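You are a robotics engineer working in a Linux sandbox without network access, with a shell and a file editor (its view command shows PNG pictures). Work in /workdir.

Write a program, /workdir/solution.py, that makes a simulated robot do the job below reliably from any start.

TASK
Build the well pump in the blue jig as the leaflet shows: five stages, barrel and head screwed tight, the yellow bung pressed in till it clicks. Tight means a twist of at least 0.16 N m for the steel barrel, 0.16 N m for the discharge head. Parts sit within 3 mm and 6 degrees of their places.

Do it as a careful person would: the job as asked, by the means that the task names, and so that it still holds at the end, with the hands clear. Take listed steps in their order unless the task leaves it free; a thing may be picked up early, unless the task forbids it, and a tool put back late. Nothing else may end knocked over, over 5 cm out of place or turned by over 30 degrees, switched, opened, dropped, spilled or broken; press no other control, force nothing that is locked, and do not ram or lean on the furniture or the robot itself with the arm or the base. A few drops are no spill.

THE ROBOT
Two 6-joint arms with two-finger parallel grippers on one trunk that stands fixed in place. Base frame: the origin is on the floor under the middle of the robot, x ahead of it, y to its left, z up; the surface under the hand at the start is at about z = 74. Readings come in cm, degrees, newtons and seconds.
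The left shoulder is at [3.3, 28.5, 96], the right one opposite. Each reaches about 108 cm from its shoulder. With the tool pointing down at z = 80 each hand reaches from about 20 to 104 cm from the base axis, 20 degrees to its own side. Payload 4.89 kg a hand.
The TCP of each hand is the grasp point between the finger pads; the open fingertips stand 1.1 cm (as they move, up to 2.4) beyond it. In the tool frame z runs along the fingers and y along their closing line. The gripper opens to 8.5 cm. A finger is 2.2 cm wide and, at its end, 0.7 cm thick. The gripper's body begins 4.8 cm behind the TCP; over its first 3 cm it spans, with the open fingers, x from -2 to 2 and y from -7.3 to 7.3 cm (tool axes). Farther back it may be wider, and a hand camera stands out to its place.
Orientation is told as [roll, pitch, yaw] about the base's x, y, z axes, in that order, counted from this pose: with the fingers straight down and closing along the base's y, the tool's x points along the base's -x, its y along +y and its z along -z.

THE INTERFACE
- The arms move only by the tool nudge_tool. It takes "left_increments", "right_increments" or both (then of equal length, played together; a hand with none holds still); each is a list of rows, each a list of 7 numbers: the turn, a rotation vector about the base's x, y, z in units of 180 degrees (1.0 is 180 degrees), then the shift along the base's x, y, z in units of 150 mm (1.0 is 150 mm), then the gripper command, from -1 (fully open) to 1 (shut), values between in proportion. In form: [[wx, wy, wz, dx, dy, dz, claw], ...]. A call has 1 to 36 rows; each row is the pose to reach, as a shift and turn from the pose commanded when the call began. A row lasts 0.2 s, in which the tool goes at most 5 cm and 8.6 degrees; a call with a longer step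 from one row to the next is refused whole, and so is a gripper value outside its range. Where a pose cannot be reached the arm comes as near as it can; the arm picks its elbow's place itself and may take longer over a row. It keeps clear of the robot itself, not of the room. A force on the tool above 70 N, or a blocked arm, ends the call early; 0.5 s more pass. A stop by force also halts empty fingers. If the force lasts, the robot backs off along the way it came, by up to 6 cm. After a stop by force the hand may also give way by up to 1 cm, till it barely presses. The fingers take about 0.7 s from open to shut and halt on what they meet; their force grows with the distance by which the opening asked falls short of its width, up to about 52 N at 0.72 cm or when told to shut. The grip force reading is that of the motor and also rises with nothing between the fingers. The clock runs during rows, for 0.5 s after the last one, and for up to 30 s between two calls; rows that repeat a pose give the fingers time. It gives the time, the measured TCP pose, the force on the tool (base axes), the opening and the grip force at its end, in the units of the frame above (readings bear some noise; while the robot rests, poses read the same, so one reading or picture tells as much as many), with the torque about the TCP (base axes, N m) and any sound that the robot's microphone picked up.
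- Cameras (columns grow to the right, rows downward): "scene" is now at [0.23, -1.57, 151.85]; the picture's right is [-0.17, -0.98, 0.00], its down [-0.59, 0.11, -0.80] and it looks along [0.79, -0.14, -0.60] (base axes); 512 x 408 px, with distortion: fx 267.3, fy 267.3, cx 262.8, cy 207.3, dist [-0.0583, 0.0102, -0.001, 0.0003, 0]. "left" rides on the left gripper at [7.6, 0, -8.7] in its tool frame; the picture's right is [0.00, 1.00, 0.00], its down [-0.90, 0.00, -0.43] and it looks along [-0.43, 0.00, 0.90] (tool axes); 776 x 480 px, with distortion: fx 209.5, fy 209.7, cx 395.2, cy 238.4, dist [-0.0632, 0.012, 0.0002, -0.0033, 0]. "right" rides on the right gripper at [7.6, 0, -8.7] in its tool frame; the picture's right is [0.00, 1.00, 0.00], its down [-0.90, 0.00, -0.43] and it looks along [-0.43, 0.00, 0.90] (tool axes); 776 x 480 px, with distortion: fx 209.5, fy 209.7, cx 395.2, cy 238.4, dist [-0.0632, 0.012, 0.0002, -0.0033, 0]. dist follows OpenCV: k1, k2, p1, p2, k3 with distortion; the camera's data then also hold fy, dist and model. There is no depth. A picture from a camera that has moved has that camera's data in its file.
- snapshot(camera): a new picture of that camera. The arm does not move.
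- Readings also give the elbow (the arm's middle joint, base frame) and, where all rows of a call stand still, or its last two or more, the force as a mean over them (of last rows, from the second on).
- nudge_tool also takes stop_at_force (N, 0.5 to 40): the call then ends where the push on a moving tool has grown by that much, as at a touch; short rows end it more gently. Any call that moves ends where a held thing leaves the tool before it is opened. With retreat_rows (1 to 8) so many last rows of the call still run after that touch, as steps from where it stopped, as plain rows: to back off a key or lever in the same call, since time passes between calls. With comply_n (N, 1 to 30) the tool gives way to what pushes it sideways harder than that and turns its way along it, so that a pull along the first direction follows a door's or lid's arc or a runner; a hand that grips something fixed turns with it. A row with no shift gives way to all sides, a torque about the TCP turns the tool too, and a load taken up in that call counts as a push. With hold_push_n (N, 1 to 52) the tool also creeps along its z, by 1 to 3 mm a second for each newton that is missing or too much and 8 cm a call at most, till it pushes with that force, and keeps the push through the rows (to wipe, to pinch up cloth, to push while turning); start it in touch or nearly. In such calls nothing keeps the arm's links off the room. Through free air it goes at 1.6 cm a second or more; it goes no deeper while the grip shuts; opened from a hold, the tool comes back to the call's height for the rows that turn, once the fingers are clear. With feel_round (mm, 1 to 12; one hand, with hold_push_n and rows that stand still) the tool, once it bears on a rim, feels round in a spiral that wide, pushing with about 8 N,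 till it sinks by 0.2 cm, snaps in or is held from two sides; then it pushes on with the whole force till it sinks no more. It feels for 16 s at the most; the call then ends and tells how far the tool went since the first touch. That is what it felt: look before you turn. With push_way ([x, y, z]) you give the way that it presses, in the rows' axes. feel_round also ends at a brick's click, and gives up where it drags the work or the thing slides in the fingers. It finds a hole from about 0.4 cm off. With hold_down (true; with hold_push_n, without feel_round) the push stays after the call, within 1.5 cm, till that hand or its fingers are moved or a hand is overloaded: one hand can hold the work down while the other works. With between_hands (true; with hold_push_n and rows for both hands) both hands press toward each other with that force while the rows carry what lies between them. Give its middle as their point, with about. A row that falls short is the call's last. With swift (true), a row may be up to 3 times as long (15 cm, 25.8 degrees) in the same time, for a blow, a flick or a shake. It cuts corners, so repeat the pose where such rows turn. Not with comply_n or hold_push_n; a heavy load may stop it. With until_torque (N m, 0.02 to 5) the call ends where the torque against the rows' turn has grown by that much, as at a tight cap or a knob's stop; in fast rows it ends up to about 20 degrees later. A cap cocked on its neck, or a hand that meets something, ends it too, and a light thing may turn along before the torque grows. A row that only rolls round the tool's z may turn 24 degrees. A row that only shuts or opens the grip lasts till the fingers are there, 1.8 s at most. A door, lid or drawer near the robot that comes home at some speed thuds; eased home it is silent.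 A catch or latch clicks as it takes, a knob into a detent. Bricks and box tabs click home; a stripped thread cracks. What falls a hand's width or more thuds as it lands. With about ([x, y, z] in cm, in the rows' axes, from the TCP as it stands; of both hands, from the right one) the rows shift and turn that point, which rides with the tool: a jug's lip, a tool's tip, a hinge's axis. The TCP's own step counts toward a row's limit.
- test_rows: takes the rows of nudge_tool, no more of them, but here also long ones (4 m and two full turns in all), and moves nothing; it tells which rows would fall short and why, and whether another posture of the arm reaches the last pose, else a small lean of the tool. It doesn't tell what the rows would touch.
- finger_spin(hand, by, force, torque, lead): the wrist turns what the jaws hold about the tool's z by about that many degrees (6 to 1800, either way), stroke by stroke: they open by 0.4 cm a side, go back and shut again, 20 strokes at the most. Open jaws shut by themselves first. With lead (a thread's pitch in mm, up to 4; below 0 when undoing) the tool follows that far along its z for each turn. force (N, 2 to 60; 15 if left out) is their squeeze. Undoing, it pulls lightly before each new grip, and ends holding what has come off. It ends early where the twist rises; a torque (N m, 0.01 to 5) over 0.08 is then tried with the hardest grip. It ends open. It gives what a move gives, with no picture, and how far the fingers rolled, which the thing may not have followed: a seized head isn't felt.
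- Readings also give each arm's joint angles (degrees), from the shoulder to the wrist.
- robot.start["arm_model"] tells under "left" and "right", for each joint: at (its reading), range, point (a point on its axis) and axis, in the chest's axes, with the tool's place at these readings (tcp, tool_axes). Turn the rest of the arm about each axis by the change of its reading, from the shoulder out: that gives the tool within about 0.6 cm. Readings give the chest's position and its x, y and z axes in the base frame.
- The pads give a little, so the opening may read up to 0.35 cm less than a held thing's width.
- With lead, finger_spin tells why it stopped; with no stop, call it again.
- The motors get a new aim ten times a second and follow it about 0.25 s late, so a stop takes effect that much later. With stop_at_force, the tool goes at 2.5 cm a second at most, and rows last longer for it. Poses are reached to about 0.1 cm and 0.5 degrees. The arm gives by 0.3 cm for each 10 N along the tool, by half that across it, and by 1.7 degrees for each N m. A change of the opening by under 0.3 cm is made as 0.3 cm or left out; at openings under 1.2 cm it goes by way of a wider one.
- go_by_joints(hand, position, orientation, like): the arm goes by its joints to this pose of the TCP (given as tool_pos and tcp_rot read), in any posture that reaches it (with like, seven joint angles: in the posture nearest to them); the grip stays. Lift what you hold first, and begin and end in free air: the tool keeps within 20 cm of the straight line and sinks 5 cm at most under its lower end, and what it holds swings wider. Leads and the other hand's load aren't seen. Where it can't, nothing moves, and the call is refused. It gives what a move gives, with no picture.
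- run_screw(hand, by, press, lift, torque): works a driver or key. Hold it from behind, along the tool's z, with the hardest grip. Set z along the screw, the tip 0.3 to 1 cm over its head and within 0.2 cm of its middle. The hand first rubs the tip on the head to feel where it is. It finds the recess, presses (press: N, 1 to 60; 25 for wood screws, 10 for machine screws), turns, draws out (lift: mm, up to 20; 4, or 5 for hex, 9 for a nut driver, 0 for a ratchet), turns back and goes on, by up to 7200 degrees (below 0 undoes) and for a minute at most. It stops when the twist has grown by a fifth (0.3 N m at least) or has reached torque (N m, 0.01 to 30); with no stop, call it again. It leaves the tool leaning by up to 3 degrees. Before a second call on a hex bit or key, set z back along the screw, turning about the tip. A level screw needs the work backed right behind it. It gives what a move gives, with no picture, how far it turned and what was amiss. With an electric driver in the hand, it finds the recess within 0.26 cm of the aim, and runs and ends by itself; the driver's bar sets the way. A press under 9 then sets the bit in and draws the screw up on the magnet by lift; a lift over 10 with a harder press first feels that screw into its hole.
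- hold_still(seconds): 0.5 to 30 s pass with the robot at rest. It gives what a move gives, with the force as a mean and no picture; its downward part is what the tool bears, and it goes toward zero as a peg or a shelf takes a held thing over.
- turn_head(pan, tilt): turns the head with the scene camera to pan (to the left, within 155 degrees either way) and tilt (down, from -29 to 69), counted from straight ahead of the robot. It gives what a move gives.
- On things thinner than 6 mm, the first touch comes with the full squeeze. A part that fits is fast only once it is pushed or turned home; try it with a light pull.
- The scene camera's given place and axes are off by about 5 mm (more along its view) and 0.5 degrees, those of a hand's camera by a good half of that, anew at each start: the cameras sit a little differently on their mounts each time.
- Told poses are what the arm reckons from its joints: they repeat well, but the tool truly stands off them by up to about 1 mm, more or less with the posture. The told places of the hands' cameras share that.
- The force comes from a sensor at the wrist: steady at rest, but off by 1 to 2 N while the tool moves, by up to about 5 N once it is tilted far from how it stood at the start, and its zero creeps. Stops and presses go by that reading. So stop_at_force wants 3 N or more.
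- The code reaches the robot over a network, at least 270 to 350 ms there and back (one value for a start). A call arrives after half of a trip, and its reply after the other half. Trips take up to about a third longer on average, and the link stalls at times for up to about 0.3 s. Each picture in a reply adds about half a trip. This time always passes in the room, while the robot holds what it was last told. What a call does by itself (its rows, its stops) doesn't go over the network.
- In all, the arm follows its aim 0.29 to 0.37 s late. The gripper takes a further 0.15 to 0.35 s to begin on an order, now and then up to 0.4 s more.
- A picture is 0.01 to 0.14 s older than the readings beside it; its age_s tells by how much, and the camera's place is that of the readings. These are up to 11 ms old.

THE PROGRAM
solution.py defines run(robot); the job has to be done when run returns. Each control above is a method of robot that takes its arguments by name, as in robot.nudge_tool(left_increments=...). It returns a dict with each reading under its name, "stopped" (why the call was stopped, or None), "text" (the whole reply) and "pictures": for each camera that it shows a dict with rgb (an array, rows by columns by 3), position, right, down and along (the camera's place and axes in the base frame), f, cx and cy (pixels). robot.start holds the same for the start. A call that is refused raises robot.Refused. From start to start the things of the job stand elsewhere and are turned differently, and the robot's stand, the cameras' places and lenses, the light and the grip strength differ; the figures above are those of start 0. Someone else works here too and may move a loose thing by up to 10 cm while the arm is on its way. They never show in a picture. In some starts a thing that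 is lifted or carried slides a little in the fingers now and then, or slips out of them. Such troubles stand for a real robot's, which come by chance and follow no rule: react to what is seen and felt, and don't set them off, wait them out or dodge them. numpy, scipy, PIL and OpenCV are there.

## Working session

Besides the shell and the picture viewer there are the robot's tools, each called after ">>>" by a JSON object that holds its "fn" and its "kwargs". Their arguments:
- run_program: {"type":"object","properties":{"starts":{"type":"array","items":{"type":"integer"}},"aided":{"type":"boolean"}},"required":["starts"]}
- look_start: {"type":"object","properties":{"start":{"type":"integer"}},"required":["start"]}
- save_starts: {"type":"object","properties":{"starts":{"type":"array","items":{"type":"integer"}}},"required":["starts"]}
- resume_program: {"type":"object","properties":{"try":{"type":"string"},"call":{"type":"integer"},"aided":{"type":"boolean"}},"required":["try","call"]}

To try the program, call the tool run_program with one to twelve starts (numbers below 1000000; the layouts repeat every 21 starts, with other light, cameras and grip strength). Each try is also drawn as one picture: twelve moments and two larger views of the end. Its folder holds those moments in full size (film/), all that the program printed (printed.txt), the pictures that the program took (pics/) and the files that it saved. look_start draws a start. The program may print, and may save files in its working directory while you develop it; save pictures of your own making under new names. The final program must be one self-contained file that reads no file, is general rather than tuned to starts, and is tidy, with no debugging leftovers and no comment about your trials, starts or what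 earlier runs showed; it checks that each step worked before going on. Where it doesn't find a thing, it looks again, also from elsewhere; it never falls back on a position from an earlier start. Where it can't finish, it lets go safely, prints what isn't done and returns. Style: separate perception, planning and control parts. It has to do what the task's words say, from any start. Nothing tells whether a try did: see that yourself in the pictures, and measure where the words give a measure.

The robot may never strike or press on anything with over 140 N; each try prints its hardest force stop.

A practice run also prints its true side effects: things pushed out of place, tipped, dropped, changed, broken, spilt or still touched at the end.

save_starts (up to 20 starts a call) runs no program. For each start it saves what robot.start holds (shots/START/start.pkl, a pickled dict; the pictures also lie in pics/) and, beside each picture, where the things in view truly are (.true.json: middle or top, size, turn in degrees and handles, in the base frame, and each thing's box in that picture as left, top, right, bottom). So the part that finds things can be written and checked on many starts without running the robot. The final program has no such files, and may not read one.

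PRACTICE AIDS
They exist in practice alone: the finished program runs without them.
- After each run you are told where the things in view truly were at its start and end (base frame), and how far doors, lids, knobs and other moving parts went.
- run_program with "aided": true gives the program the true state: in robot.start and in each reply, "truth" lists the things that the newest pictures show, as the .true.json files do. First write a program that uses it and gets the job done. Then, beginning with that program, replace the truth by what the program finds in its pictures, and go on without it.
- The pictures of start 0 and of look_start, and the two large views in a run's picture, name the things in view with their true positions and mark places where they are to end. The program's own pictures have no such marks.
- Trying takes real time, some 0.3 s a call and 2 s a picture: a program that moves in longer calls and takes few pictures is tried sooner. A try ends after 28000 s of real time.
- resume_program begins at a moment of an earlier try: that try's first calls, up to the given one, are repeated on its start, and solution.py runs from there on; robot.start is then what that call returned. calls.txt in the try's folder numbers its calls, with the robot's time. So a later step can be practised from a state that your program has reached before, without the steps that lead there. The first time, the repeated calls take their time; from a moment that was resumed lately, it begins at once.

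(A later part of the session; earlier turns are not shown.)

>>> {"fn": "run_program", "kwargs": {"starts": [11,12,13,14,15,16,17,18,19,20], "aided": false}}

```text
start 11: the program ran to its end; ended at 1987 s after 1124 calls; force stops 0; side effects: wp barrel on the floor; picture: runs/026_start11/film.png
truly, at the start (base frame, cm): suction housing middle [78.1, 16.5, 76.6], turned 163.0 degrees; strainer band middle [73.4, -43.3, 75.0], turned 0.0 degrees; pump shaft middle [94.5, 25.0, 81.4], turned -90.0 degrees; stage impeller middle [95.3, -11.4, 74.8], turned 101.0 degrees; stage diffuser middle [95.4, 2.1, 75.0], turned -123.0 degrees; stage impeller middle [67.9, 15.2, 74.8], turned -161.0 degrees; stage diffuser middle [75.1, 3.4, 75.0], turned 178.0 degrees; stage impeller middle [66.7, 28.4, 74.8], turned 104.0 degrees; stage diffuser middle [68.5, -8.0, 75.0], turned 65.0 degrees; stage impeller middle [83.9, 24.5, 74.8], turned -102.0 degrees; stage diffuser middle [82.8, -13.1, 75.0], turned 70.0 degrees; stage impeller middle [74.5, 32.8, 74.8], turned -70.0 degrees; stage diffuser middle [78.0, -22.4, 75.0], turned 47.0 degrees; bronze bush middle [75.5, 26.1, 74.7], turned 117.0 degrees; valve seat middle [66.8, 0.9, 75.0], turned -113.0 degrees; valve poppet middle [103.3, 32.4, 74.9], turned 176.0 degrees
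truly, at the end (base frame, cm): suction housing middle [86.0, 0.0, 77.6], turned 180.0 degrees; strainer band middle [86.0, 0.1, 77.6], turned 38.0 degrees; stage diffuser middle [86.2, 0.0, 87.7], turned -166.0 degrees; stage diffuser middle [86.1, 0.0, 82.7], turned -170.0 degrees; stage diffuser middle [86.1, 0.0, 81.0], turned 65.0 degrees; stage diffuser middle [86.2, 0.0, 84.3], turned 77.0 degrees; stage diffuser middle [86.2, 0.0, 86.0], turned 82.0 degrees; valve seat middle [86.2, 0.0, 89.5], turned -103.0 degrees; valve poppet middle [86.1, 0.0, 90.6], turned 154.0 degrees; valve spring middle [86.1, 0.0, 91.0], turned 6.0 degrees; discharge head middle [90.8, -30.8, 76.2], turned 83.0 degrees; transit bung middle [69.8, -21.5, 75.0], turned 41.0 degrees
Taking a part anew: the strainer band has slid in the fingers.
Taking a part anew: the pump shaft has slid in the fingers.
Looking for a part: the diffuser has slipped out of the fingers.
Looking for a part: the steel barrel has slipped out of the fingers.
Stopped: the steel barrel was not found. Not fitted: steel barrel, discharge head, yellow bung.

start 12: the program ran to its end; ended at 2017 s after 1013 calls; force stops 0; side effects: none; picture: runs/026_start12/film.png
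truly, at the start (base frame, cm): suction housing middle [73.5, 17.3, 76.6], turned -86.0 degrees; strainer band middle [76.8, 5.4, 75.0], turned -39.0 degrees; pump shaft middle [94.5, 35.0, 81.4], turned -90.0 degrees; stage impeller middle [70.7, 27.3, 74.8], turned 111.0 degrees; stage diffuser middle [87.3, -2.5, 75.0], turned -117.0 degrees; stage impeller middle [98.0, 5.1, 74.8], turned 175.0 degrees; stage diffuser middle [66.6, 7.3, 75.0], turned 53.0 degrees; stage impeller middle [79.1, 39.2, 74.8], turned -88.0 degrees; stage diffuser middle [75.5, -30.8, 75.0], turned -155.0 degrees; stage impeller middle [92.2, 45.7, 74.8], turned -125.0 degrees; stage diffuser middle [84.9, -31.5, 75.0], turned 169.0 degrees; stage impeller middle [101.7, 48.9, 74.8], turned -125.0 degrees; stage diffuser middle [76.7, -19.3, 75.0], turned 32.0 degrees; bronze bush middle [94.7, 24.3, 74.7], turned -95.0 degrees; valve seat middle [87.3, 27.6, 75.0], turned -58.0 degrees; valve poppet middle [79.3, 48.3, 74.9], turned 27.0 degrees
truly, at the end (base frame, cm): suction housing middle [86.0, 10.0, 77.6], turned -91.0 degrees; strainer band middle [86.0, 10.0, 77.6], turned 17.0 degrees; stage diffuser middle [86.0, 10.0, 87.7], turned -111.0 degrees; stage diffuser middle [86.0, 10.0, 81.0], turned 64.0 degrees; stage diffuser middle [86.0, 10.0, 82.7], turned -137.0 degrees; stage diffuser middle [86.0, 10.0, 86.0], turned -166.0 degrees; stage diffuser middle [86.0, 10.0, 84.3], turned 39.0 degrees; valve seat middle [85.9, 10.0, 89.5], turned -81.0 degrees; valve poppet middle [85.9, 10.0, 90.6], turned -4.0 degrees; valve spring middle [85.8, 10.0, 91.0], turned 131.0 degrees; steel barrel middle [86.0, 10.0, 84.8], turned -103.0 degrees; discharge head middle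 [86.0, 10.0, 92.0], turned 4.0 degrees; transit bung middle [86.0, 10.0, 94.5], turned 62.0 degrees
Taking a part anew: the diffuser has slid in the fingers.
The steel barrel is tightened with 0.55 N m after 2.99 turns.
The discharge head is tightened with 0.65 N m after 3.01 turns.
The pump is built.

start 13: the program ran to its end; ended at 1890 s after 962 calls; force stops 0; side effects: none; picture: runs/026_start13/film.png
truly, at the start (base frame, cm): suction housing middle [68.3, 9.3, 76.6], turned -20.0 degrees; strainer band middle [66.8, -14.2, 75.0], turned 102.0 degrees; pump shaft middle [94.5, 25.0, 81.4], turned -90.0 degrees; stage impeller middle [77.5, 8.3, 74.8], turned 67.0 degrees; stage diffuser middle [70.1, -44.4, 75.0], turned -27.0 degrees; stage impeller middle [87.5, 40.3, 74.8], turned 94.0 degrees; stage diffuser middle [69.1, -28.7, 75.0], turned 6.0 degrees; stage impeller middle [99.3, 7.1, 74.8], turned 146.0 degrees; stage diffuser middle [95.1, -19.5, 75.0], turned 26.0 degrees; stage impeller middle [91.5, 17.9, 74.8], turned 111.0 degrees; stage diffuser middle [93.5, -34.7, 75.0], turned -118.0 degrees; stage impeller middle [75.7, 43.0, 74.8], turned 93.0 degrees; stage diffuser middle [81.4, -37.3, 75.0], turned 66.0 degrees; bronze bush middle [97.3, 34.4, 74.7], turned -150.0 degrees; valve seat middle [99.4, -1.0, 75.0], turned -86.0 degrees; valve poppet middle [84.5, 12.2, 74.9], turned 103.0 degrees
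truly, at the end (base frame, cm): suction housing middle [86.0, 0.0, 77.6], turned -1.0 degrees; strainer band middle [86.0, 0.0, 77.6], turned 104.0 degrees; stage diffuser middle [86.0, 0.0, 81.0], turned -3.0 degrees; stage diffuser middle [86.0, 0.0, 82.7], turned 12.0 degrees; stage diffuser middle [86.0, 0.0, 87.7], turned 38.0 degrees; stage diffuser middle [86.0, 0.0, 86.0], turned -97.0 degrees; stage diffuser middle [86.0, 0.0, 84.3], turned 79.0 degrees; valve seat middle [86.0, 0.0, 89.5], turned -83.0 degrees; valve poppet middle [85.9, 0.0, 90.6], turned 96.0 degrees; valve spring middle [85.8, 0.0, 91.0], turned -27.0 degrees; steel barrel middle [86.0, 0.0, 84.8], turned -114.0 degrees; discharge head middle [86.0, 0.0, 92.0], turned -44.0 degrees; transit bung middle [86.0, 0.0, 94.5], turned 45.0 degrees
The steel barrel is tightened with 0.62 N m after 3.01 turns.
The discharge head is tightened with 0.51 N m after 3.00 turns.
The pump is built.

start 14: the program ran to its end; ended at 1874 s after 976 calls; force stops 0; side effects: none; picture: runs/026_start14/film.png
truly, at the start (base frame, cm): suction housing middle [74.8, 30.3, 76.6], turned -126.0 degrees; strainer band middle [72.3, 19.5, 75.0], turned -46.0 degrees; pump shaft middle [94.5, 35.0, 81.4], turned -90.0 degrees; stage impeller middle [90.2, 46.3, 74.8], turned -142.0 degrees; stage diffuser middle [102.0, -27.3, 75.0], turned 177.0 degrees; stage impeller middle [83.4, 20.2, 74.8], turned 118.0 degrees; stage diffuser middle [94.1, 16.8, 75.0], turned -94.0 degrees; stage impeller middle [78.9, 41.4, 74.8], turned 153.0 degrees; stage diffuser middle [69.7, 6.6, 75.0], turned -166.0 degrees; stage impeller middle [66.4, 39.7, 74.8], turned 126.0 degrees;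 stage diffuser middle [73.4, -30.7, 75.0], turned 34.0 degrees; stage impeller middle [94.9, 62.8, 74.8], turned 134.0 degrees; stage diffuser middle [85.4, -34.1, 75.0], turned -44.0 degrees; bronze bush middle [81.8, 27.1, 74.7], turned 76.0 degrees; valve seat middle [73.6, -3.1, 75.0], turned 103.0 degrees; valve poppet middle [100.5, 45.9, 74.9], turned -114.0 degrees
truly, at the end (base frame, cm): suction housing middle [86.0, 10.0, 77.6], turned 179.0 degrees; strainer band middle [86.0, 10.0, 77.6], turned -51.0 degrees; stage diffuser middle [85.9, 10.0, 86.0], turned -161.0 degrees; stage diffuser middle [85.9, 10.0, 87.7], turned -61.0 degrees; stage diffuser middle [85.9, 10.0, 82.7], turned -160.0 degrees; stage diffuser middle [86.0, 9.9, 81.0], turned 56.0 degrees; stage diffuser middle [86.0, 10.0, 84.3], turned -17.0 degrees; valve seat middle [86.0, 10.0, 89.5], turned 106.0 degrees; valve poppet middle [85.9, 10.0, 90.6], turned -140.0 degrees; valve spring middle [85.8, 10.0, 91.0], turned -56.0 degrees; steel barrel middle [86.0, 10.0, 84.8], turned -109.0 degrees; discharge head middle [86.0, 10.0, 92.0], turned 140.0 degrees; transit bung middle [86.0, 10.0, 94.5], turned -135.0 degrees
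The steel barrel is tightened with 0.77 N m after 3.01 turns.
The discharge head is tightened with 0.57 N m after 3.01 turns.
The pump is built.

start 15: the program ran to its end; ended at 2217 s after 1119 calls; force stops 0; side effects: none; picture: runs/026_start15/film.png
truly, at the start (base frame, cm): suction housing middle [71.8, -6.4, 76.6], turned 79.0 degrees; strainer band middle [98.7, 1.0, 75.0], turned -109.0 degrees; pump shaft middle [94.5, 20.0, 81.4], turned -90.0 degrees; stage impeller middle [71.5, 1.7, 74.8], turned 83.0 degrees; stage diffuser middle [83.9, 9.1, 75.0], turned 55.0 degrees; stage impeller middle [69.5, 12.9, 74.8], turned 114.0 degrees; stage diffuser middle [77.9, -20.8, 75.0], turned 151.0 degrees; stage impeller middle [80.3, 24.4, 74.8], turned 132.0 degrees; stage diffuser middle [93.3, -45.1, 75.0], turned 154.0 degrees; stage impeller middle [93.0, 36.4, 74.8], turned -47.0 degrees; stage diffuser middle [68.7, -26.6, 75.0], turned 88.0 degrees; stage impeller middle [95.1, 45.4, 74.8], turned -1.0 degrees; stage diffuser middle [66.4, -15.8, 75.0], turned -96.0 degrees; bronze bush middle [63.3, 33.8, 74.7], turned 89.0 degrees; valve seat middle [102.2, 32.1, 75.0], turned 119.0 degrees; valve poppet middle [90.7, 28.2, 74.9], turned -118.0 degrees
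truly, at the end (base frame, cm): suction housing middle [86.0, -5.0, 77.6], turned 89.0 degrees; strainer band middle [86.0, -5.0, 77.6], turned -117.0 degrees; valve seat middle [85.9, -5.0, 89.5], turned 90.0 degrees; valve poppet middle [86.0, -5.1, 90.6], turned -143.0 degrees; valve spring middle [86.0, -5.1, 91.0], turned -55.0 degrees; steel barrel middle [86.0, -5.0, 84.8], turned 96.0 degrees; discharge head middle [86.0, -5.0, 92.0], turned 88.0 degrees; transit bung middle [86.0, -5.0, 94.5], turned -26.0 degrees
The impeller is not in its place.
Looking for a part: the impeller has slipped out of the fingers.
The steel barrel does not meet its thread.
The steel barrel is tightened with 0.98 N m after 3.01 turns.
The discharge head is tightened with 0.70 N m after 3.00 turns.
The pump is built.

start 16: the program ran to its end; ended at 1822 s after 969 calls; force stops 0; side effects: none; picture: runs/026_start16/film.png
truly, at the start (base frame, cm): suction housing middle [103.5, 26.4, 76.6], turned 8.0 degrees; strainer band middle [73.1, -3.0, 75.0], turned 170.0 degrees; pump shaft middle [94.5, 25.0, 81.4], turned -90.0 degrees; stage impeller middle [86.9, 13.4, 74.8], turned 88.0 degrees; stage diffuser middle [86.1, -13.2, 75.0], turned 122.0 degrees; stage impeller middle [78.0, 50.2, 74.8], turned 161.0 degrees; stage diffuser middle [80.7, -24.4, 75.0], turned 69.0 degrees; stage impeller middle [79.8, 20.4, 74.8], turned 67.0 degrees; stage diffuser middle [69.4, -20.2, 75.0], turned 61.0 degrees; stage impeller middle [96.0, 37.3, 74.8], turned -87.0 degrees; stage diffuser middle [68.8, -30.2, 75.0], turned -159.0 degrees; stage impeller middle [70.4, 6.4, 74.8], turned -166.0 degrees; stage diffuser middle [83.3, -41.5, 75.0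], turned 139.0 degrees; bronze bush middle [69.3, 13.6, 74.7], turned -68.0 degrees; valve seat middle [95.2, 12.9, 75.0], turned 77.0 degrees; valve poppet middle [96.5, -2.7, 74.9], turned 71.0 degrees
truly, at the end (base frame, cm): suction housing middle [86.0, 0.0, 77.6], turned -1.0 degrees; strainer band middle [86.0, 0.0, 77.6], turned 166.0 degrees; stage diffuser middle [85.9, 0.0, 87.7], turned 128.0 degrees; stage diffuser middle [86.0, 0.0, 84.3], turned 81.0 degrees; stage diffuser middle [85.9, 0.0, 82.7], turned 68.0 degrees; stage diffuser middle [86.0, 0.0, 81.0], turned -143.0 degrees; stage diffuser middle [86.0, 0.0, 86.0], turned -171.0 degrees; valve seat middle [85.9, 0.0, 89.5], turned 65.0 degrees; valve poppet middle [85.9, 0.0, 90.6], turned 65.0 degrees; valve spring middle [85.8, 0.0, 91.0], turned 93.0 degrees; steel barrel middle [86.0, 0.0, 84.8], turned -114.0 degrees; discharge head middle [86.0, 0.0, 92.0], turned 0.0 degrees; transit bung middle [86.0, 0.0, 94.5], turned -52.0 degrees
The steel barrel is tightened with 0.50 N m after 3.01 turns.
The discharge head is tightened with 0.83 N m after 3.01 turns.
The pump is built.

start 17: the program ran to its end; ended at 1969 s after 1009 calls; force stops 0; side effects: none; picture: runs/026_start17/film.png
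truly, at the start (base frame, cm): suction housing middle [71.2, 36.7, 76.6], turned 102.0 degrees; strainer band middle [65.6, -11.4, 75.0], turned -167.0 degrees; pump shaft middle [94.5, 30.0, 81.4], turned -90.0 degrees; stage impeller middle [100.3, -2.5, 74.8], turned 135.0 degrees; stage diffuser middle [67.3, 10.5, 75.0], turned -27.0 degrees; stage impeller middle [94.0, 43.5, 74.8], turned -112.0 degrees; stage diffuser middle [99.2, 8.4, 75.0], turned 19.0 degrees; stage impeller middle [86.1, 32.4, 74.8], turned -159.0 degrees; stage diffuser middle [77.8, -12.6, 75.0], turned 96.0 degrees; stage impeller middle [70.3, 23.8, 74.8], turned -109.0 degrees; stage diffuser middle [86.8, -24.2, 75.0], turned 98.0 degrees; stage impeller middle [74.8, 49.8, 74.8], turned 146.0 degrees; stage diffuser middle [80.5, -47.5, 75.0], turned -10.0 degrees; bronze bush middle [103.0, 31.8, 74.7], turned 152.0 degrees; valve seat middle [102.5, 39.4, 75.0], turned 83.0 degrees; valve poppet middle [81.5, 23.2, 74.9], turned -107.0 degrees
truly, at the end (base frame, cm): suction housing middle [86.0, 5.0, 77.6], turned 89.0 degrees; strainer band middle [86.0, 5.0, 77.6], turned -165.0 degrees; valve poppet middle [86.0, 5.0, 90.6], turned -121.0 degrees; valve spring middle [85.9, 5.0, 91.0], turned 32.0 degrees; steel barrel middle [86.0, 5.0, 84.8], turned -110.0 degrees; discharge head middle [86.0, 5.0, 92.0], turned 47.0 degrees; transit bung middle [86.0, 5.0, 94.5], turned -159.0 degrees
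Looking for a part: the valve spring has slipped out of the fingers.
The steel barrel is tightened with 1.08 N m after 3.01 turns.
The discharge head is tightened with 0.58 N m after 3.00 turns.
The pump is built.

start 18: the program ran to its end; ended at 1651 s after 927 calls; force stops 0; side effects: none; picture: runs/026_start18/film.png
truly, at the start (base frame, cm): suction housing middle [66.7, -3.6, 76.6], turned -165.0 degrees; strainer band middle [78.0, -12.6, 75.0], turned -61.0 degrees; pump shaft middle [94.5, 30.0, 81.4], turned -90.0 degrees; stage impeller middle [102.3, 40.7, 74.8], turned -119.0 degrees; stage diffuser middle [74.1, 11.2, 75.0], turned -163.0 degrees; stage impeller middle [73.0, 28.9, 74.8], turned 125.0 degrees; stage diffuser middle [74.7, -37.5, 75.0], turned 128.0 degrees; stage impeller middle [85.7, 33.3, 74.8], turned -145.0 degrees; stage diffuser middle [86.6, -20.8, 75.0], turned -87.0 degrees; stage impeller middle [86.3, 43.9, 74.8], turned -15.0 degrees; stage diffuser middle [98.4, -31.6, 75.0], turned 14.0 degrees; stage impeller middle [101.1, 30.7, 74.8], turned 0.0 degrees; stage diffuser middle [72.9, -23.0, 75.0], turned -110.0 degrees; bronze bush middle [101.7, 17.3, 74.7], turned -145.0 degrees; valve seat middle [92.5, 19.7, 75.0], turned 18.0 degrees; valve poppet middle [83.1, 26.4, 74.9], turned 86.0 degrees
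truly, at the end (base frame, cm): suction housing middle [86.0, 5.0, 77.6], turned 179.0 degrees; strainer band middle [86.0, 5.0, 77.6], turned -54.0 degrees; valve seat middle [86.0, 5.0, 89.5], turned 46.0 degrees; valve poppet middle [86.0, 5.0, 90.6], turned 73.0 degrees; valve spring middle [86.0, 5.1, 91.0], turned -45.0 degrees; steel barrel middle [86.0, 5.0, 84.8], turned -105.0 degrees; discharge head middle [95.1, 4.7, 76.2], turned 132.0 degrees; transit bung middle [97.0, -41.1, 75.0], turned -177.0 degrees
Taking a part anew: the valve spring has slid in the fingers.
Taking a part anew: the valve spring has slid in the fingers.
The steel barrel is tightened with 0.94 N m after 3.01 turns.
Stopped: no way to take the discharge head. Not fitted: discharge head, yellow bung.

start 19: the program ran to its end; ended at 1851 s after 952 calls; force stops 0; side effects: none; picture: runs/026_start19/film.png
truly, at the start (base frame, cm): suction housing middle [83.7, -18.0, 76.6], turned -81.0 degrees; strainer band middle [66.7, 17.1, 75.0], turned -84.0 degrees; pump shaft middle [94.5, 25.0, 81.4], turned -90.0 degrees; stage impeller middle [94.0, 15.7, 74.8], turned -106.0 degrees; stage diffuser middle [86.9, -41.6, 75.0], turned 107.0 degrees; stage impeller middle [75.5, 14.3, 74.8], turned 57.0 degrees; stage diffuser middle [97.4, -7.5, 75.0], turned 8.0 degrees; stage impeller middle [76.1, 24.6, 74.8], turned -39.0 degrees; stage diffuser middle [73.0, -2.4, 75.0], turned 29.0 degrees; stage impeller middle [95.0, 33.5, 74.8], turned -136.0 degrees; stage diffuser middle [78.9, -32.9, 75.0], turned 171.0 degrees; stage impeller middle [88.7, 43.8, 74.8], turned 95.0 degrees; stage diffuser middle [89.2, -27.6, 75.0], turned -79.0 degrees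; bronze bush middle [86.0, 16.7, 74.7], turned -127.0 degrees; valve seat middle [103.9, 33.5, 75.0], turned -106.0 degrees; valve poppet middle [80.5, 34.7, 74.9], turned -136.0 degrees
truly, at the end (base frame, cm): suction housing middle [86.0, 0.0, 77.6], turned -91.0 degrees; strainer band middle [85.9, -0.1, 77.6], turned -91.0 degrees; valve poppet middle [86.0, 0.0, 90.6], turned -162.0 degrees; valve spring middle [85.9, 0.0, 91.0], turned -102.0 degrees; steel barrel middle [86.0, 0.0, 84.8], turned -112.0 degrees; discharge head middle [86.0, 0.0, 92.0], turned 45.0 degrees; transit bung middle [86.0, 0.0, 94.5], turned 159.0 degrees
The steel barrel is tightened with 0.91 N m after 3.01 turns.
The discharge head is tightened with 0.65 N m after 3.01 turns.
The pump is built.

start 20: the program ran to its end; ended at 1872 s after 952 calls; force stops 0; side effects: none; picture: runs/026_start20/film.png
truly, at the start (base frame, cm): suction housing middle [83.9, 23.8, 76.6], turned -96.0 degrees; strainer band middle [81.6, -7.7, 75.0], turned 128.0 degrees; pump shaft middle [94.5, 30.0, 81.4], turned -90.0 degrees; stage impeller middle [95.4, 39.6, 74.8], turned 91.0 degrees; stage diffuser middle [80.7, -23.7, 75.0], turned -75.0 degrees; stage impeller middle [72.9, 23.3, 74.8], turned -9.0 degrees; stage diffuser middle [90.0, -18.9, 75.0], turned -95.0 degrees; stage impeller middle [70.2, 49.8, 74.8], turned 7.0 degrees; stage diffuser middle [74.6, -33.7, 75.0], turned -59.0 degrees; stage impeller middle [75.8, 32.4, 74.8], turned -24.0 degrees; stage diffuser middle [69.6, -14.4, 75.0], turned -136.0 degrees; stage impeller middle [75.6, 41.1, 74.8], turned 100.0 degrees; stage diffuser middle [85.8, -35.8, 75.0], turned 127.0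 degrees; bronze bush middle [76.4, 50.4, 74.7], turned -79.0 degrees; valve seat middle [71.9, -3.0, 75.0], turned 166.0 degrees; valve poppet middle [83.0, 40.3, 74.9], turned 170.0 degrees
truly, at the end (base frame, cm): suction housing middle [86.0, 5.0, 77.6], turned -91.0 degrees; strainer band middle [86.0, 5.1, 77.6], turned 133.0 degrees; valve poppet middle [86.1, 5.1, 90.6], turned 144.0 degrees; valve spring middle [86.0, 5.1, 91.0], turned -24.0 degrees; steel barrel middle [86.0, 5.0, 84.8], turned -110.0 degrees; discharge head middle [86.0, 5.0, 92.0], turned -88.0 degrees; transit bung middle [86.0, 5.0, 94.5], turned -155.0 degrees
The steel barrel is tightened with 0.56 N m after 3.00 turns.
The discharge head is tightened with 0.80 N m after 3.01 turns.
The pump is built.
```

```bash
cd /workdir; ls runs/026_start11; ls runs/026_start11/pics | wc -l; ls runs/026_start11/pics | tail -5; sed -n 905,1010p runs/026_start11/calls.txt | cut -c1-200 | head -20; cat src/e_plan.py
```

```text
calls.txt
film
film.png
pics
printed.txt
solution.py
544
988_left.png
991_left.json
991_left.png
994_left.json
994_left.png
905 1599.8 s snapshot
906 1603.2 s nudge_tool
907 1604.4 s nudge_tool
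908 1606.0 s nudge_tool
909 1607.3 s hold_still
910 1607.7 s snapshot
911 1609.6 s nudge_tool
912 1611.0 s hold_still
913 1611.3 s snapshot
914 1613.3 s nudge_tool
915 1614.6 s hold_still
916 1614.9 s snapshot
917 1619.1 s nudge_tool
918 1621.1 s nudge_tool
919 1625.7 s nudge_tool
920 1627.2 s nudge_tool
921 1628.8 s nudge_tool
922 1630.1 s hold_still
923 1630.4 s snapshot
924 1632.7 s nudge_tool
ARM_RADIUS = 7.0
CARRYING_HEIGHT = 3.0
MOST_LEAN = 68.0
HANDOVER_GAP = 6.0
OTHER_HAND = {"left": "right", "right": "left"}


@dataclass
class Load:
    """A thing in the fingers, with its pose in tool axes, measured or only guessed, and its width between the pads.

    sag: how much lower it may hang than that pose says.
    """
    kind: Kind
    in_tool: Pose
    width: float
    measured: bool = True
    sag: float = 0.0

    @property
    def way(self):
        """The azimuth toward which the fingers point, in the thing's own axes."""
        return azimuth_of(self.in_tool.rot[2])

    @property
    def lean(self):
        """How far the fingers lean from upright when the thing stands on its foot."""
        return 180.0 - self.in_tool.tilt

    @property
    def opening(self):
        """The gap at which the fingers come to the thing and leave it."""
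        return min(self.width + (2.5 if self.kind.is_long else 1.5), 8.5)

    def flipped(self):
        """The same hold, with the thing's other end counted as its foot."""
        return replace(self, in_tool=self.in_tool @ self.kind.flip)

    def tool_for(self, pose):
        return pose @ self.in_tool.inverse()

    def solid(self):
        solid = Thing(self.kind, self.in_tool).solid()
        return np.vstack([solid, solid - self.in_tool.axis * self.sag]) if self.sag else solid


@lru_cache(maxsize=None)
def hand_faces(gap):
    return [ConvexHull(solid).equations for solid in gripper_solids(gap) + WRIST_SOLIDS]


def distance_to(faces, points):
    """About how near the points come to a convex solid."""
    return np.max(points @ faces[:, :3].T + faces[:, 3], 1).min(initial=10.0)


class Clearance:
    """Tells how near an arm, its hand and its load come to the obstacles."""

    def __init__(self, kin, obstacles, gap, load=None):
        self.kin, self.obstacles, self.load = kin, obstacles, load
        self.most_strain = 0.0
        self.faces = hand_faces(round(gap, 1)) + ([ConvexHull(load.solid()).equations] if load else [])
        self.corners = np.vstack(WRIST_SOLIDS + gripper_solids(gap)[::2] + ([load.solid()] if load else []))

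    def at(self, pose):
        """The least distance; far below zero where the pose is out of reach."""
        joints = self.kin.solve(pose)
        if self.kin.strain(joints) > self.most_strain:
            return -10.0
        near = pose.inverse().apply(self.obstacles[np.linalg.norm(self.obstacles - pose.pos, axis=1) < 22])
        room = [distance_to(faces, near) for faces in self.faces]
        links = np.vstack([self.kin.chain(joints)[1], pose.pos - 20 * pose.axis])
        for a, b in zip(links, links[1:]):
            along = np.clip((self.obstacles - a) @ (b - a) / ((b - a) @ (b - a)), 0, 1)
            room.append(np.linalg.norm(self.obstacles - a - along[:, None] * (b - a), axis=1).min() - ARM_RADIUS)
        return min(*room, links[:, 2].min() - ARM_RADIUS - BENCH, pose.apply(self.corners)[:, 2].min() - BENCH)

    def along(self, poses):
        least = 10.0
        for pose in poses:
            least = min(least, self.at(pose))
            if least < -5:
                break
        return least

    def carrying_height(self, pose, needed):
        """The least height of the tool, over the same place, at which it has about the needed room."""
        lowest = pose.shifted(UP * (BENCH + CARRYING_HEIGHT - pose.apply(self.load.solid())[:, 2].min()))
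        costs = []
        for rise in np.arange(0.0, 30.0, 0.75):
            lack = max(needed - self.at(lowest.shifted(UP * rise)), 0.0)
            costs.append((rise + 20.0 * lack, lowest.pos[2] + rise))
            if not lack:
                break
        return min(costs)[1]

    def low_route(self, start, goal, bow):
        """Poses, on a way bowed sideways so far, that keep the load close over the bench and over what stands on it."""
        poses = [start] + self.kin.swing(start, goal, 2.0)
        index, aside = np.arange(len(poses)), cross(UP, unit((goal.pos - start.pos) * LEVEL))
        poses = [pose.shifted(aside * bow * math.sin(math.pi * k / index[-1])) for k, pose in enumerate(poses)]
        needed = np.minimum(2.0, np.minimum(self.at(start) + 0.4 * index, self.at(goal) + 0.4 * index[::-1]) - 0.4)
        heights = np.array([start.pos[2], *map(self.carrying_height, poses[1:-1], needed[1:]), goal.pos[2]])
        ramped = np.max(heights - 1.5 * np.maximum(np.abs(index - index[:, None]) - 1, 0), 1)
        corners = [start, *(pose.shifted(UP * (z - pose.pos[2])) for pose, z in zip(poses, ramped)), goal]
        rows = [row for a, b in zip(corners, corners[1:]) for row in line(a, b, 2.6, 8.1)]
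        return rows if self.along(rows) > min(needed.min(), 0.8) else None

    def lowest_route(self, start, goal):
        """The low route that goes round what is tall rather than over it, or None if none is clear."""
        options = []
        for bow in (0.0, 5.0, -5.0, 10.0, -10.0):
            rows = self.low_route(start, goal, bow)
            if rows:
                options.append((np.mean([row.pos[2] for row in rows]) + 0.25 * abs(bow), rows))
                if options[-1][0] < max(start.pos[2], goal.pos[2]) + 1.5:
                    break
        return min(options, key=lambda option: option[0])[1] if options else None

    def route(self, start, goal):
        """Legs, each a list of poses, from start to goal: up, across and down, as low as is safe."""
        self.most_strain = 1.0 + max(self.kin.strain(self.kin.solve(pose)) for pose in (start, goal))
        low = self.load and np.linalg.norm((goal.pos - start.pos)[:2]) > 1.0 and self.lowest_route(start, goal)
        if low:
            return [low]
        needed = min(2.5, self.at(start) - 0.2, self.at(goal) - 0.2)
        options = []
        for height in (0.0, 83.0, 86.0, 90.0, 95.0, 100.0, 106.0, 112.0):
            up, down = self.kin.raised(start, height), self.kin.raised(goal, height)
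            legs = [line(start, up), self.kin.swing(up, down), line(down, goal)]
            room = min(self.along(legs[0] + legs[2]), self.along(legs[1]) - (1.0 if len(legs[1]) > 3 else 0.0))
            legs = [leg for leg, a, b in zip(legs, (start, None, down), (up, None, goal))
                    if a is None or np.linalg.norm(a.pos - b.pos) > 0.01]
            if room >= needed:
                return legs
            options.append((room, legs))
        room, legs = max(options, key=lambda option: option[0])
        if room < min(needed, 0.0) - 0.5:
            raise Trouble("no free way for the arm")
        return legs


def held_as(kind, lean, height, inset, camera_under):
    """The load when the thing is upright and the pads' lowest corners are at that height, inset behind its axis."""
    rot = leaning(0.0, lean)
    corner = rot @ np.array([-PAD_HALF_WIDTH, 0.0, tip_length(kind.grip_width)])
    tool = Pose(np.array([-inset, 0.0, height]) - corner, rot).spun(180.0 * camera_under)
    return Load(kind, tool.inverse(), kind.grip_width)


def column(pose, height, step=2.0):
    """Poses from that height above the pose down to it."""
    return [pose.shifted(UP * h) for h in np.linspace(height, 0, math.ceil(abs(height) / step) + 1)]


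@dataclass
class Grasp:
    """A way to take a thing; frame is the load's frame in the thing's axes, where the two differ."""
    hand: str
    thing: Thing
    load: Load
    cost: float
    frame: Pose = Pose(np.zeros(3))

    @property
    def tool(self):
        return self.load.tool_for(self.thing.pose @ self.frame)

    @property
    def lowest(self):
        """How low the fingertips come, open or shut."""
        gaps, tool = (self.load.kind.grip_width, self.load.opening), self.tool
        return min(tool.apply(pad)[:, 2].min() for gap in gaps for pad in pads(gap))

    def approach(self, scene):
        """From how far above the fingers come down on the thing."""
        return max(self.thing.top, scene.pump_top() * scene.is_in_pump(self.thing)) + 1.0 - self.lowest


def upright_grasps(hand, kin, thing, for_fitting):
    """The ways to hold an upright thing; for fitting, the camera has to look down on it."""
    kind, outward = thing.kind, kin.outward(thing.middle)
    _, height, inset = kind.grip
    styles = [(0.0, kind.lean, False), (1.4, kind.lean + 7.0, False), (3.0, kind.lean + 15.0, False)]
    if not for_fitting:
        styles += [(2.0, 20.0, False), (3.0, 8.0, False), (3.0, 15.0, True), (4.0, 35.0, True)]
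    for cost, lean, camera_under in styles:
        load = held_as(kind, lean, height, min(inset * max(35.0 / lean, 1.0), 1.0), camera_under)
        for azimuth in np.arange(0.0, 360.0, kind.flats or 8.0) + (thing.pose.yaw if kind.flats else outward):
            swing = wrap(kin.inward * (azimuth - outward))
            if camera_under or abs(swing) > 14:
                turned = replace(load, in_tool=load.in_tool.spun(thing.pose.yaw - azimuth))
                yield Grasp(hand, thing, turned, cost + 0.015 * abs(swing - 38))


def wall_holds(kind, height, lean, camera_under):
    """The holds on a thing's wall that keep it off the palm, the deepest first."""
    palm, _, _, _, _, *wrist = hand_faces(kind.grip_width)
    for depth in (1.55, 1.0, 0.55, 0.35):
        load = held_as(kind, lean, height, 2 * PAD_HALF_WIDTH * math.cos(math.radians(lean)) - depth, camera_under)
        if min(distance_to(faces, Thing(kind, load.in_tool).surface()) for faces in (palm, *wrist)) > 0.5:
            yield load


def wall_grasps(hand, kin, thing):
    """The ways to hold a thing by its wall however it lies: from either end, with the pads about level."""
    kind, floor = thing.kind, thing.pose.apply(thing.kind.rims)[..., 2].min()
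    styles = ((0.0, 60.0, False), (0.5, 66.0, False), (0.5, 53.0, False), (1.5, 50.0, True), (1.0, 35.0, False),
              (1.5, 35.0, True), (2.0, 15.0, False))
    ends, offsets = (Pose(np.zeros(3)), kind.flip), (0.0, 3.0, -3.0) if kind.is_long else (0.0,)
    for end, offset, (cost, lean, camera_under) in itertools.product(ends, offsets, styles):
        head_first = end is kind.flip and not thing.either_way
        height = kind.height / 2 - 1.2 + offset if kind.is_long else 0.3 if head_first else kind.grip[1]
        loads = [replace(load.flipped() if head_first else load, width=2 * kind.radius)
                 for load in wall_holds(kind, height, lean, camera_under)]
        for spin in np.arange(-180.0, 180.0, 12.0) + azimuth_of(-(thing.pose @ end).rot[2]):
            frame = end.spun(spin) @ kind.flip if head_first else end.spun(spin)
            roll = abs(math.degrees(math.asin((thing.pose @ frame).rot[2, 1])))
            for load in loads if roll < 25 else ():
                grasp = Grasp(hand, thing, load, cost + 0.08 * roll + abs(offset), frame)
                slant = 180 - grasp.tool.tilt
                if slant < MOST_LEAN and kin.is_handy(grasp.tool) and grasp.lowest > floor + 0.1:
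                    grasp.cost += 0.06 * max(slant - 40, 0)
                    yield grasp
                    break


def possible_grasps(kins, scene, things, for_fitting):
    """The grasps on any of these things that are in reach and clear of all else, best first."""
    grasps = []
    for thing in things:
        obstacles = scene.obstacles(without=thing, with_pump=not scene.is_in_pump(thing))
        for hand, kin in kins.items():
            for grasp in upright_grasps(hand, kin, thing, for_fitting) if thing.standing else wall_grasps(hand, kin, thing):
                clearance = Clearance(kin, obstacles, grasp.load.opening)
                room = clearance.along(column(grasp.tool, grasp.approach(scene), 3.0)[::-1])
                if room > 0.0:
                    grasp.cost += 0.04 * np.linalg.norm(thing.middle - kin.base) - 4 * min(room, 1.2)
                    grasp.cost += 2.0 * sum(len(line(grasp.tool, tool, 2.5, 20.0)) == 1 for tool in scene.missed)
                    grasps.append(grasp)
    return sorted(grasps, key=lambda grasp: grasp.cost)


def fitting_yaws(kin, scene, load, step, key):
    """(cost, yaw) of the ways in which the hand can bring its load down into the pump, best first."""
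    foot = scene.jig.pose.pos * LEVEL + UP * (POCKET_FLOOR + step.seat)
    clearance = Clearance(kin, scene.obstacles(with_pump=False), load.opening)
    outward, options = kin.outward(foot), []
    yaws = np.arange(0.0, 360.0, step.key or 8.0) + (key if step.key else outward - load.way)
    for yaw in yaws:
        swing = wrap(kin.inward * (yaw + load.way - outward))
        if 14 < swing < 110:
            room = clearance.along(column(load.tool_for(upright(foot, yaw)), scene.pump_top() + 1.5 - foot[2], 6.0))
            if room > 0.2:
                options.append((0.03 * abs(swing - 38) - 3 * min(room, 1.2), float(yaw)))
    return sorted(options)


def grasp_for_fitting(kins, scene, things, step, key):
    """The best grasp after which the thing can go straight into the pump, or None."""
    options = []
    for grasp in possible_grasps(kins, scene, things, True):
        yaws = fitting_yaws(kins[grasp.hand], scene, grasp.load, step, key)
        if yaws:
            options.append((grasp.cost + yaws[0][0], grasp))
        if len(options) >= (8 if step.key else 3):
            break
    return min(options, key=lambda option: option[0])[1] if options else None


def place_to_put(kin, scene, load, near, tip):
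    """A pose on a free spot at which the hand can put its load down, tipped by that angle from standing; or None."""
    if abs(load.lean - tip) > MOST_LEAN:
        return None
    obstacles = scene.obstacles()
    clearance, others = Clearance(kin, obstacles, load.opening), cKDTree(obstacles)
    for spot in scene.free_spots(near)[:90:3]:
        for swing in sorted(np.arange(-170.0, 180.0, 15.0), key=lambda s: abs(s - 40)):
            azimuth = kin.outward(spot) + kin.inward * swing + 180.0 * (load.lean < tip)
            pose = load.kind.resting(turn(heading(azimuth + 90), tip) @ turn(UP, azimuth - load.way), spot)
            tool, surface = load.tool_for(pose), Thing(load.kind, pose).surface()
            if (kin.is_handy(tool) and min(others.query(surface)[0].min(), scene.room(surface).min()) > 2.0
                    and clearance.along(column(tool, 8.0, 4.0)[::-1]) > 0.8):
                return pose
    return None


def meeting_poses(left, right):
    """Poses of a part in which two tools, given in its axes, face each other over the front of the bench; low ones first."""
    def frame(across, common):
        return np.column_stack([across, common, cross(across, common)])

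    own = frame(unit(right.axis - left.axis), unit(right.axis + left.axis))
    for height, ahead, yaw in itertools.product((11.0, 15.0, 20.0), (35.0, 15.0, 55.0, -5.0), (0.0, 20.0, -20.0)):
        rot = turn(UP, yaw) @ frame(heading(90.0), turn([0, 1, 0], -ahead) @ -UP) @ own.T
        yield Pose(np.array([69.0, 0.0, BENCH + height]), rot)


def handover(giver, taker, scene, load):
    """The pose in which an arm offers its load to the other, and the other's hold on it, from its top; or None."""
    kind, obstacles, options = load.kind, scene.obstacles(), []
    offering = Clearance(giver, obstacles, load.opening)
    hand = load.in_tool.inverse().apply(np.vstack([hand_points(load.width), hand_points(load.opening)]))
    for spin in (90.0, -90.0):
        hold = held_as(kind, 35.0, kind.grip[1] + 0.1, kind.grip[2] - 0.2, False)
        hold = replace(hold, in_tool=hold.in_tool.spun(spin - load.way), measured=False)
        tools = [held.in_tool.inverse() for held in (load, hold)]
        for part in meeting_poses(*tools[::-int(giver.inward)]):
            taking = Clearance(taker, np.vstack([obstacles, part.apply(hand)]), hold.opening)
            if (offering.along((part @ tools[0]).shifted(-part.axis * back) for back in (0.0, HANDOVER_GAP)) > 1.0
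                    and taking.along((part @ tools[1]).shifted(part.axis * back) for back in (0.0, 2.0, HANDOVER_GAP)) > 0.4):
                options.append((part, hold))
                break
    return min(options, key=lambda option: option[0].pos[2], default=None)


def grasp_for_righting(kins, hands, scene, things):
    """The best grasp after which the thing can be stood in the open, else handed over, else laid down; or None."""
    def stands(grasp):
        return place_to_put(kins[grasp.hand], scene, grasp.load, grasp.thing.middle, 0.0)

    def passes(grasp):
        return handover(kins[grasp.hand], kins[OTHER_HAND[grasp.hand]], scene, grasp.load)

    grasps = possible_grasps({hand: kins[hand] for hand in hands}, scene, things, False)
    by_top = [grasp for grasp in grasps if grasp.load.lean < MOST_LEAN]
    by_foot = [grasp for grasp in grasps if grasp.load.lean > 90.0 and not grasp.load.kind.is_long]
    return next(itertools.chain(filter(stands, by_top[:12]), filter(passes, by_foot[:6]), grasps), None)


def viewpoint(clearance, place, swing, back):
    """A clear pose with the fingertips about that far back from a place, swung inward from the line to the shoulder."""
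    kin, options = clearance.kin, []
    for higher, farther, turned in itertools.product((0, 4, 8, 14), (0, 4), (0, 15, -15, 30, -30)):
        azimuth = kin.outward(place) + kin.inward * max(swing + turned, 16)
        pose = kin.raised(Pose(place + UP * higher - heading(azimuth) * (back + farther), leaning(azimuth, 35.0)), 0.0)
        options.append((clearance.at(pose), pose))
        if options[-1][0] > 2.0:
            break
    return max(options, key=lambda option: option[0])[1]


def viewing_poses(kin, scene, grasp):
    """Poses from which to look at a thing before taking it; the housing's foot shows only from the sides."""
    thing, clearance = grasp.thing, Clearance(kin, scene.obstacles(), grasp.load.opening)
    top = thing.middle * LEVEL + UP * thing.top
    wished = np.clip(wrap(kin.inward * (azimuth_of(grasp.tool.axis) - kin.outward(top))), 18, 80)
    if thing.kind is HOUSING:
        return [viewpoint(clearance, top + UP * 5.0, swing, 8.0) for swing in (wished + (45 if wished < 40 else -30), wished)]
    return [viewpoint(clearance, top + UP * (4.5 if top[2] > BENCH + 10 else 9.0), wished, 3.0)]


def staging_pose(kin, scene, load, pose):
    """The lowest clear pose under this one, from which the hand can rise straight to it."""
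    clearance = Clearance(kin, scene.obstacles(), load.width, load)
    for lower in column(pose, -25.0, 1.0)[::-1]:
        if clearance.at(lower) < 2.3:
            break
        pose = lower
    return pose


def turning_range(kin, scene, tool, axis, gap):
    """The least and the greatest angle by which the tool can go round an upright axis."""
    clearance = Clearance(kin, scene.obstacles(with_pump=False), gap)

    def farthest(way, most):
        angles = np.arange(2.0, most, 2.0) * way
        clear = itertools.takewhile(lambda a: clearance.at(tool.turned(turn(UP, a), axis)) > 0.5, angles)
        return max(clear, key=abs, default=0.0)

    first = farthest(-kin.inward, 94.0)
    return sorted((first, farthest(kin.inward, 94.0 - abs(first))))
```

```bash
cd /workdir; cat runs/026_start18/pics/004_left.json 2>/dev/null | head -c 900 || ls runs/026_start18/pics | head; ls runs/026_start18/pics | sort -n | head -8; ls runs/026_start18/pics | sort -n | tail -6; cat src/d_kin.py
```

```text
000_left.json
000_left.png
000_right.json
000_right.png
000_scene.json
000_scene.png
006_left.json
006_left.png
978_right.json
978_right.png
981_right.json
981_right.png
986_left.json
986_left.png
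# ======================================================================================
# Planning
# ======================================================================================


class Kinematics:
    """Closed-form kinematics of one arm, elbow up, with the link sizes of the robot's arm model."""
    LOW = np.array([-170.0, -60.0, 14.0, -250.0, 20.0, -172.0])
    HIGH = np.array([170.0, 110.0, 150.0, 60.0, 160.0, 172.0])

    def __init__(self, start, hand):
        self.inward = -1.0 if hand == "left" else 1.0
        model = start["arm_model"][hand]
        chest = Pose(np.array(start["chest position"]), np.array(start["chest axes"]).T)
        points = chest.apply(np.array(model["point"]))
        normal = unit(chest.rot @ np.array(model["axis"][1]))
        along_wrist = unit(chest.rot @ np.array(model["axis"][5]))
        self.base = np.array([*points[0][:2], points[1][2]])
        flat = [p - normal * ((p - self.base) @ normal) for p in points]
        self.upper = np.linalg.norm(flat[3] - self.base)
        self.fore = np.linalg.norm(flat[4] - flat[3])
        self.side = (points[5] - self.base) @ normal
        reach = chest.apply(model["tcp"]) - points[5]
        self.wrist = abs(reach @ along_wrist)
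        self.hand = math.sqrt(reach @ reach - self.wrist ** 2)

    def chain(self, q):
        """The tool's pose and the points elbow, forearm's end, wrist's side and wrist's middle."""
        ahead = heading(q[0])
        normal = cross(UP, ahead)

        def in_plane(angle):
            return UP * math.cos(math.radians(angle)) + ahead * math.sin(math.radians(angle))

        elbow = self.base + self.upper * in_plane(q[1])
        end = elbow + self.fore * in_plane(q[1] + q[2])
        link = in_plane(q[1] + q[2] + q[3])
        side = end + self.side * normal
        middle = side + self.wrist * link
        z = turn(link, -q[4]) @ normal
        x = turn(z, q[5]) @ -link
        return Pose(middle + self.hand * z, np.column_stack([x, cross(z, x), z])), np.array([elbow, end, side, middle])

    def solve(self, pose):
        """Joint angles for a tool pose; where it is too far off, those of the stretched arm."""
        z = pose.axis
        middle = pose.pos - self.hand * z - self.base
        first = azimuth_of(middle) - math.degrees(math.asin(np.clip(self.side / math.hypot(*middle[:2]), -1, 1)))
        ahead = heading(first)
        normal = cross(UP, ahead)
        link = unit(cross(z, normal))
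        end = middle - self.wrist * link
        out, high = end @ ahead, end[2]
        bend = (out ** 2 + high ** 2 - self.upper ** 2 - self.fore ** 2) / (2 * self.upper * self.fore)
        elbow = math.acos(np.clip(bend, -1, 1))
        shoulder = math.atan2(out, high) - math.atan2(self.fore * math.sin(elbow), self.upper + self.fore * math.cos(elbow))
        shoulder, elbow = math.degrees(shoulder), math.degrees(elbow)
        return np.array([first, shoulder, elbow, angle_about(UP, link, normal) - shoulder - elbow,
                         -angle_about(normal, z, link), angle_about(-link, pose.rot[:, 0], z)])

    def strain(self, q):
        """By how many degrees the joints are out of their comfortable ranges."""
        return max(0.0, *(self.LOW - q), *(q - self.HIGH))

    def swing(self, start, goal, step=4.0):
        """Poses along an even motion of the joints, each within a step of the one before."""
        a, b = self.solve(start), self.solve(goal)
        count = 1
        while True:
            poses = [start] + [self.chain(a + (b - a) * k / count)[0] for k in range(1, count)] + [goal]
            longest = max(max(np.linalg.norm(p.pos - o.pos) / step, np.linalg.norm(turn_vector(p.rot @ o.rot.T)) / 8.0)
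                          for o, p in zip(poses, poses[1:]))
            if longest <= 1:
                return poses[1:]
            count = math.ceil(count * longest)

    def outward(self, place):
        """The azimuth from the shoulder to a place."""
        return azimuth_of(place - self.base)

    def is_handy(self, pose):
        """Whether the camera's side of the hand faces far enough from outward, where the last joint's range ends."""
        return abs(wrap(azimuth_of(pose.rot[:, 0]) - self.outward(pose.pos))) > 14.0

    def raised(self, pose, height):
        """The pose lifted to at least that height, and drawn toward the shoulder as far as the reach needs."""
        lifted = pose.shifted(UP * max(0.0, height - pose.pos[2]))
        for back in np.arange(0, 25, 1.0):
            drawn = lifted.shifted(-back * heading(self.outward(pose.pos)))
            if not self.strain(self.solve(drawn)):
                return drawn
        return lifted
```

View /workdir/runs/026_start18/film.png

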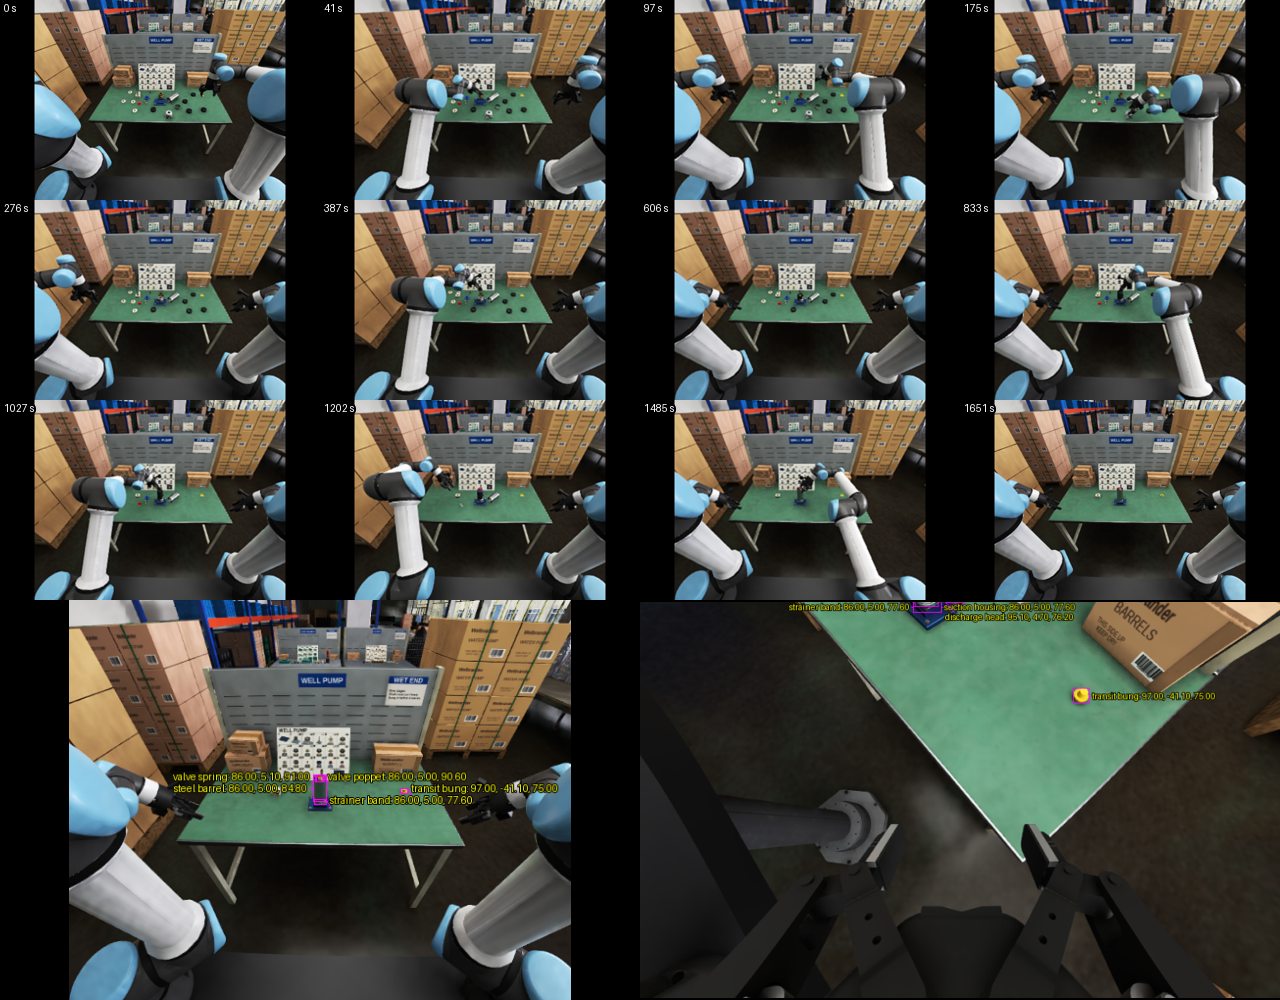

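>>> {"fn": "save_starts", "kwargs": {"starts": [11,18]}}

```text
shots/11: start.pkl, pics/000_scene.true.json, pics/000_right.true.json, pics/000_left.true.json
shots/18: start.pkl, pics/000_scene.true.json, pics/000_right.true.json, pics/000_left.true.json
```

```bash
cd /workdir; cat runs/026_start18/pics/006_left.json | head -c 900; echo; ls runs/026_start18/pics/*.png | xargs -n1 basename | sort -n | sed -n '4,32p' | tr '\n' ' '; ls runs/026_start18/pics/*.png | xargs -n1 basename | sort -n | tail -12 | tr '\n' ' '; tail -3 runs/026_start18/calls.txt; ls shots | head -30 | tr '\n' ' '
```

```text
{"position": [64.33, 44.09, 105.86], "right": [-0.0007, 1.0, 0.0009], "down": [0.9021, 0.0003, 0.4315], "along": [0.4315, 0.0012, -0.9021], "f": 209.5, "cx": 395.2, "cy": 238.4, "fy": 209.7, "dist": [-0.0632, 0.012, 0.0002, -0.0033, 0], "model": "radial", "age_s": 0.08}
006_left.png 010_left.png 013_left.png 017_left.png 022_left.png 026_left.png 029_left.png 033_left.png 036_left.png 040_left.png 043_left.png 047_left.png 051_left.png 057_right.png 061_right.png 064_right.png 068_right.png 073_right.png 077_right.png 080_right.png 084_right.png 087_right.png 091_right.png 094_right.png 098_right.png 101_right.png 108_right.png 111_right.png 115_right.png 885_right.png 888_right.png 896_right.png 901_right.png 904_right.png 907_right.png 910_right.png 913_right.png 916_right.png 978_right.png 981_right.png 986_left.png 925 1645.8 s hold_still
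926 1646.0 s snapshot
927 1651.3 s nudge_tool
0 1 11 18 2 3 4 5 6 7 8 9 
```

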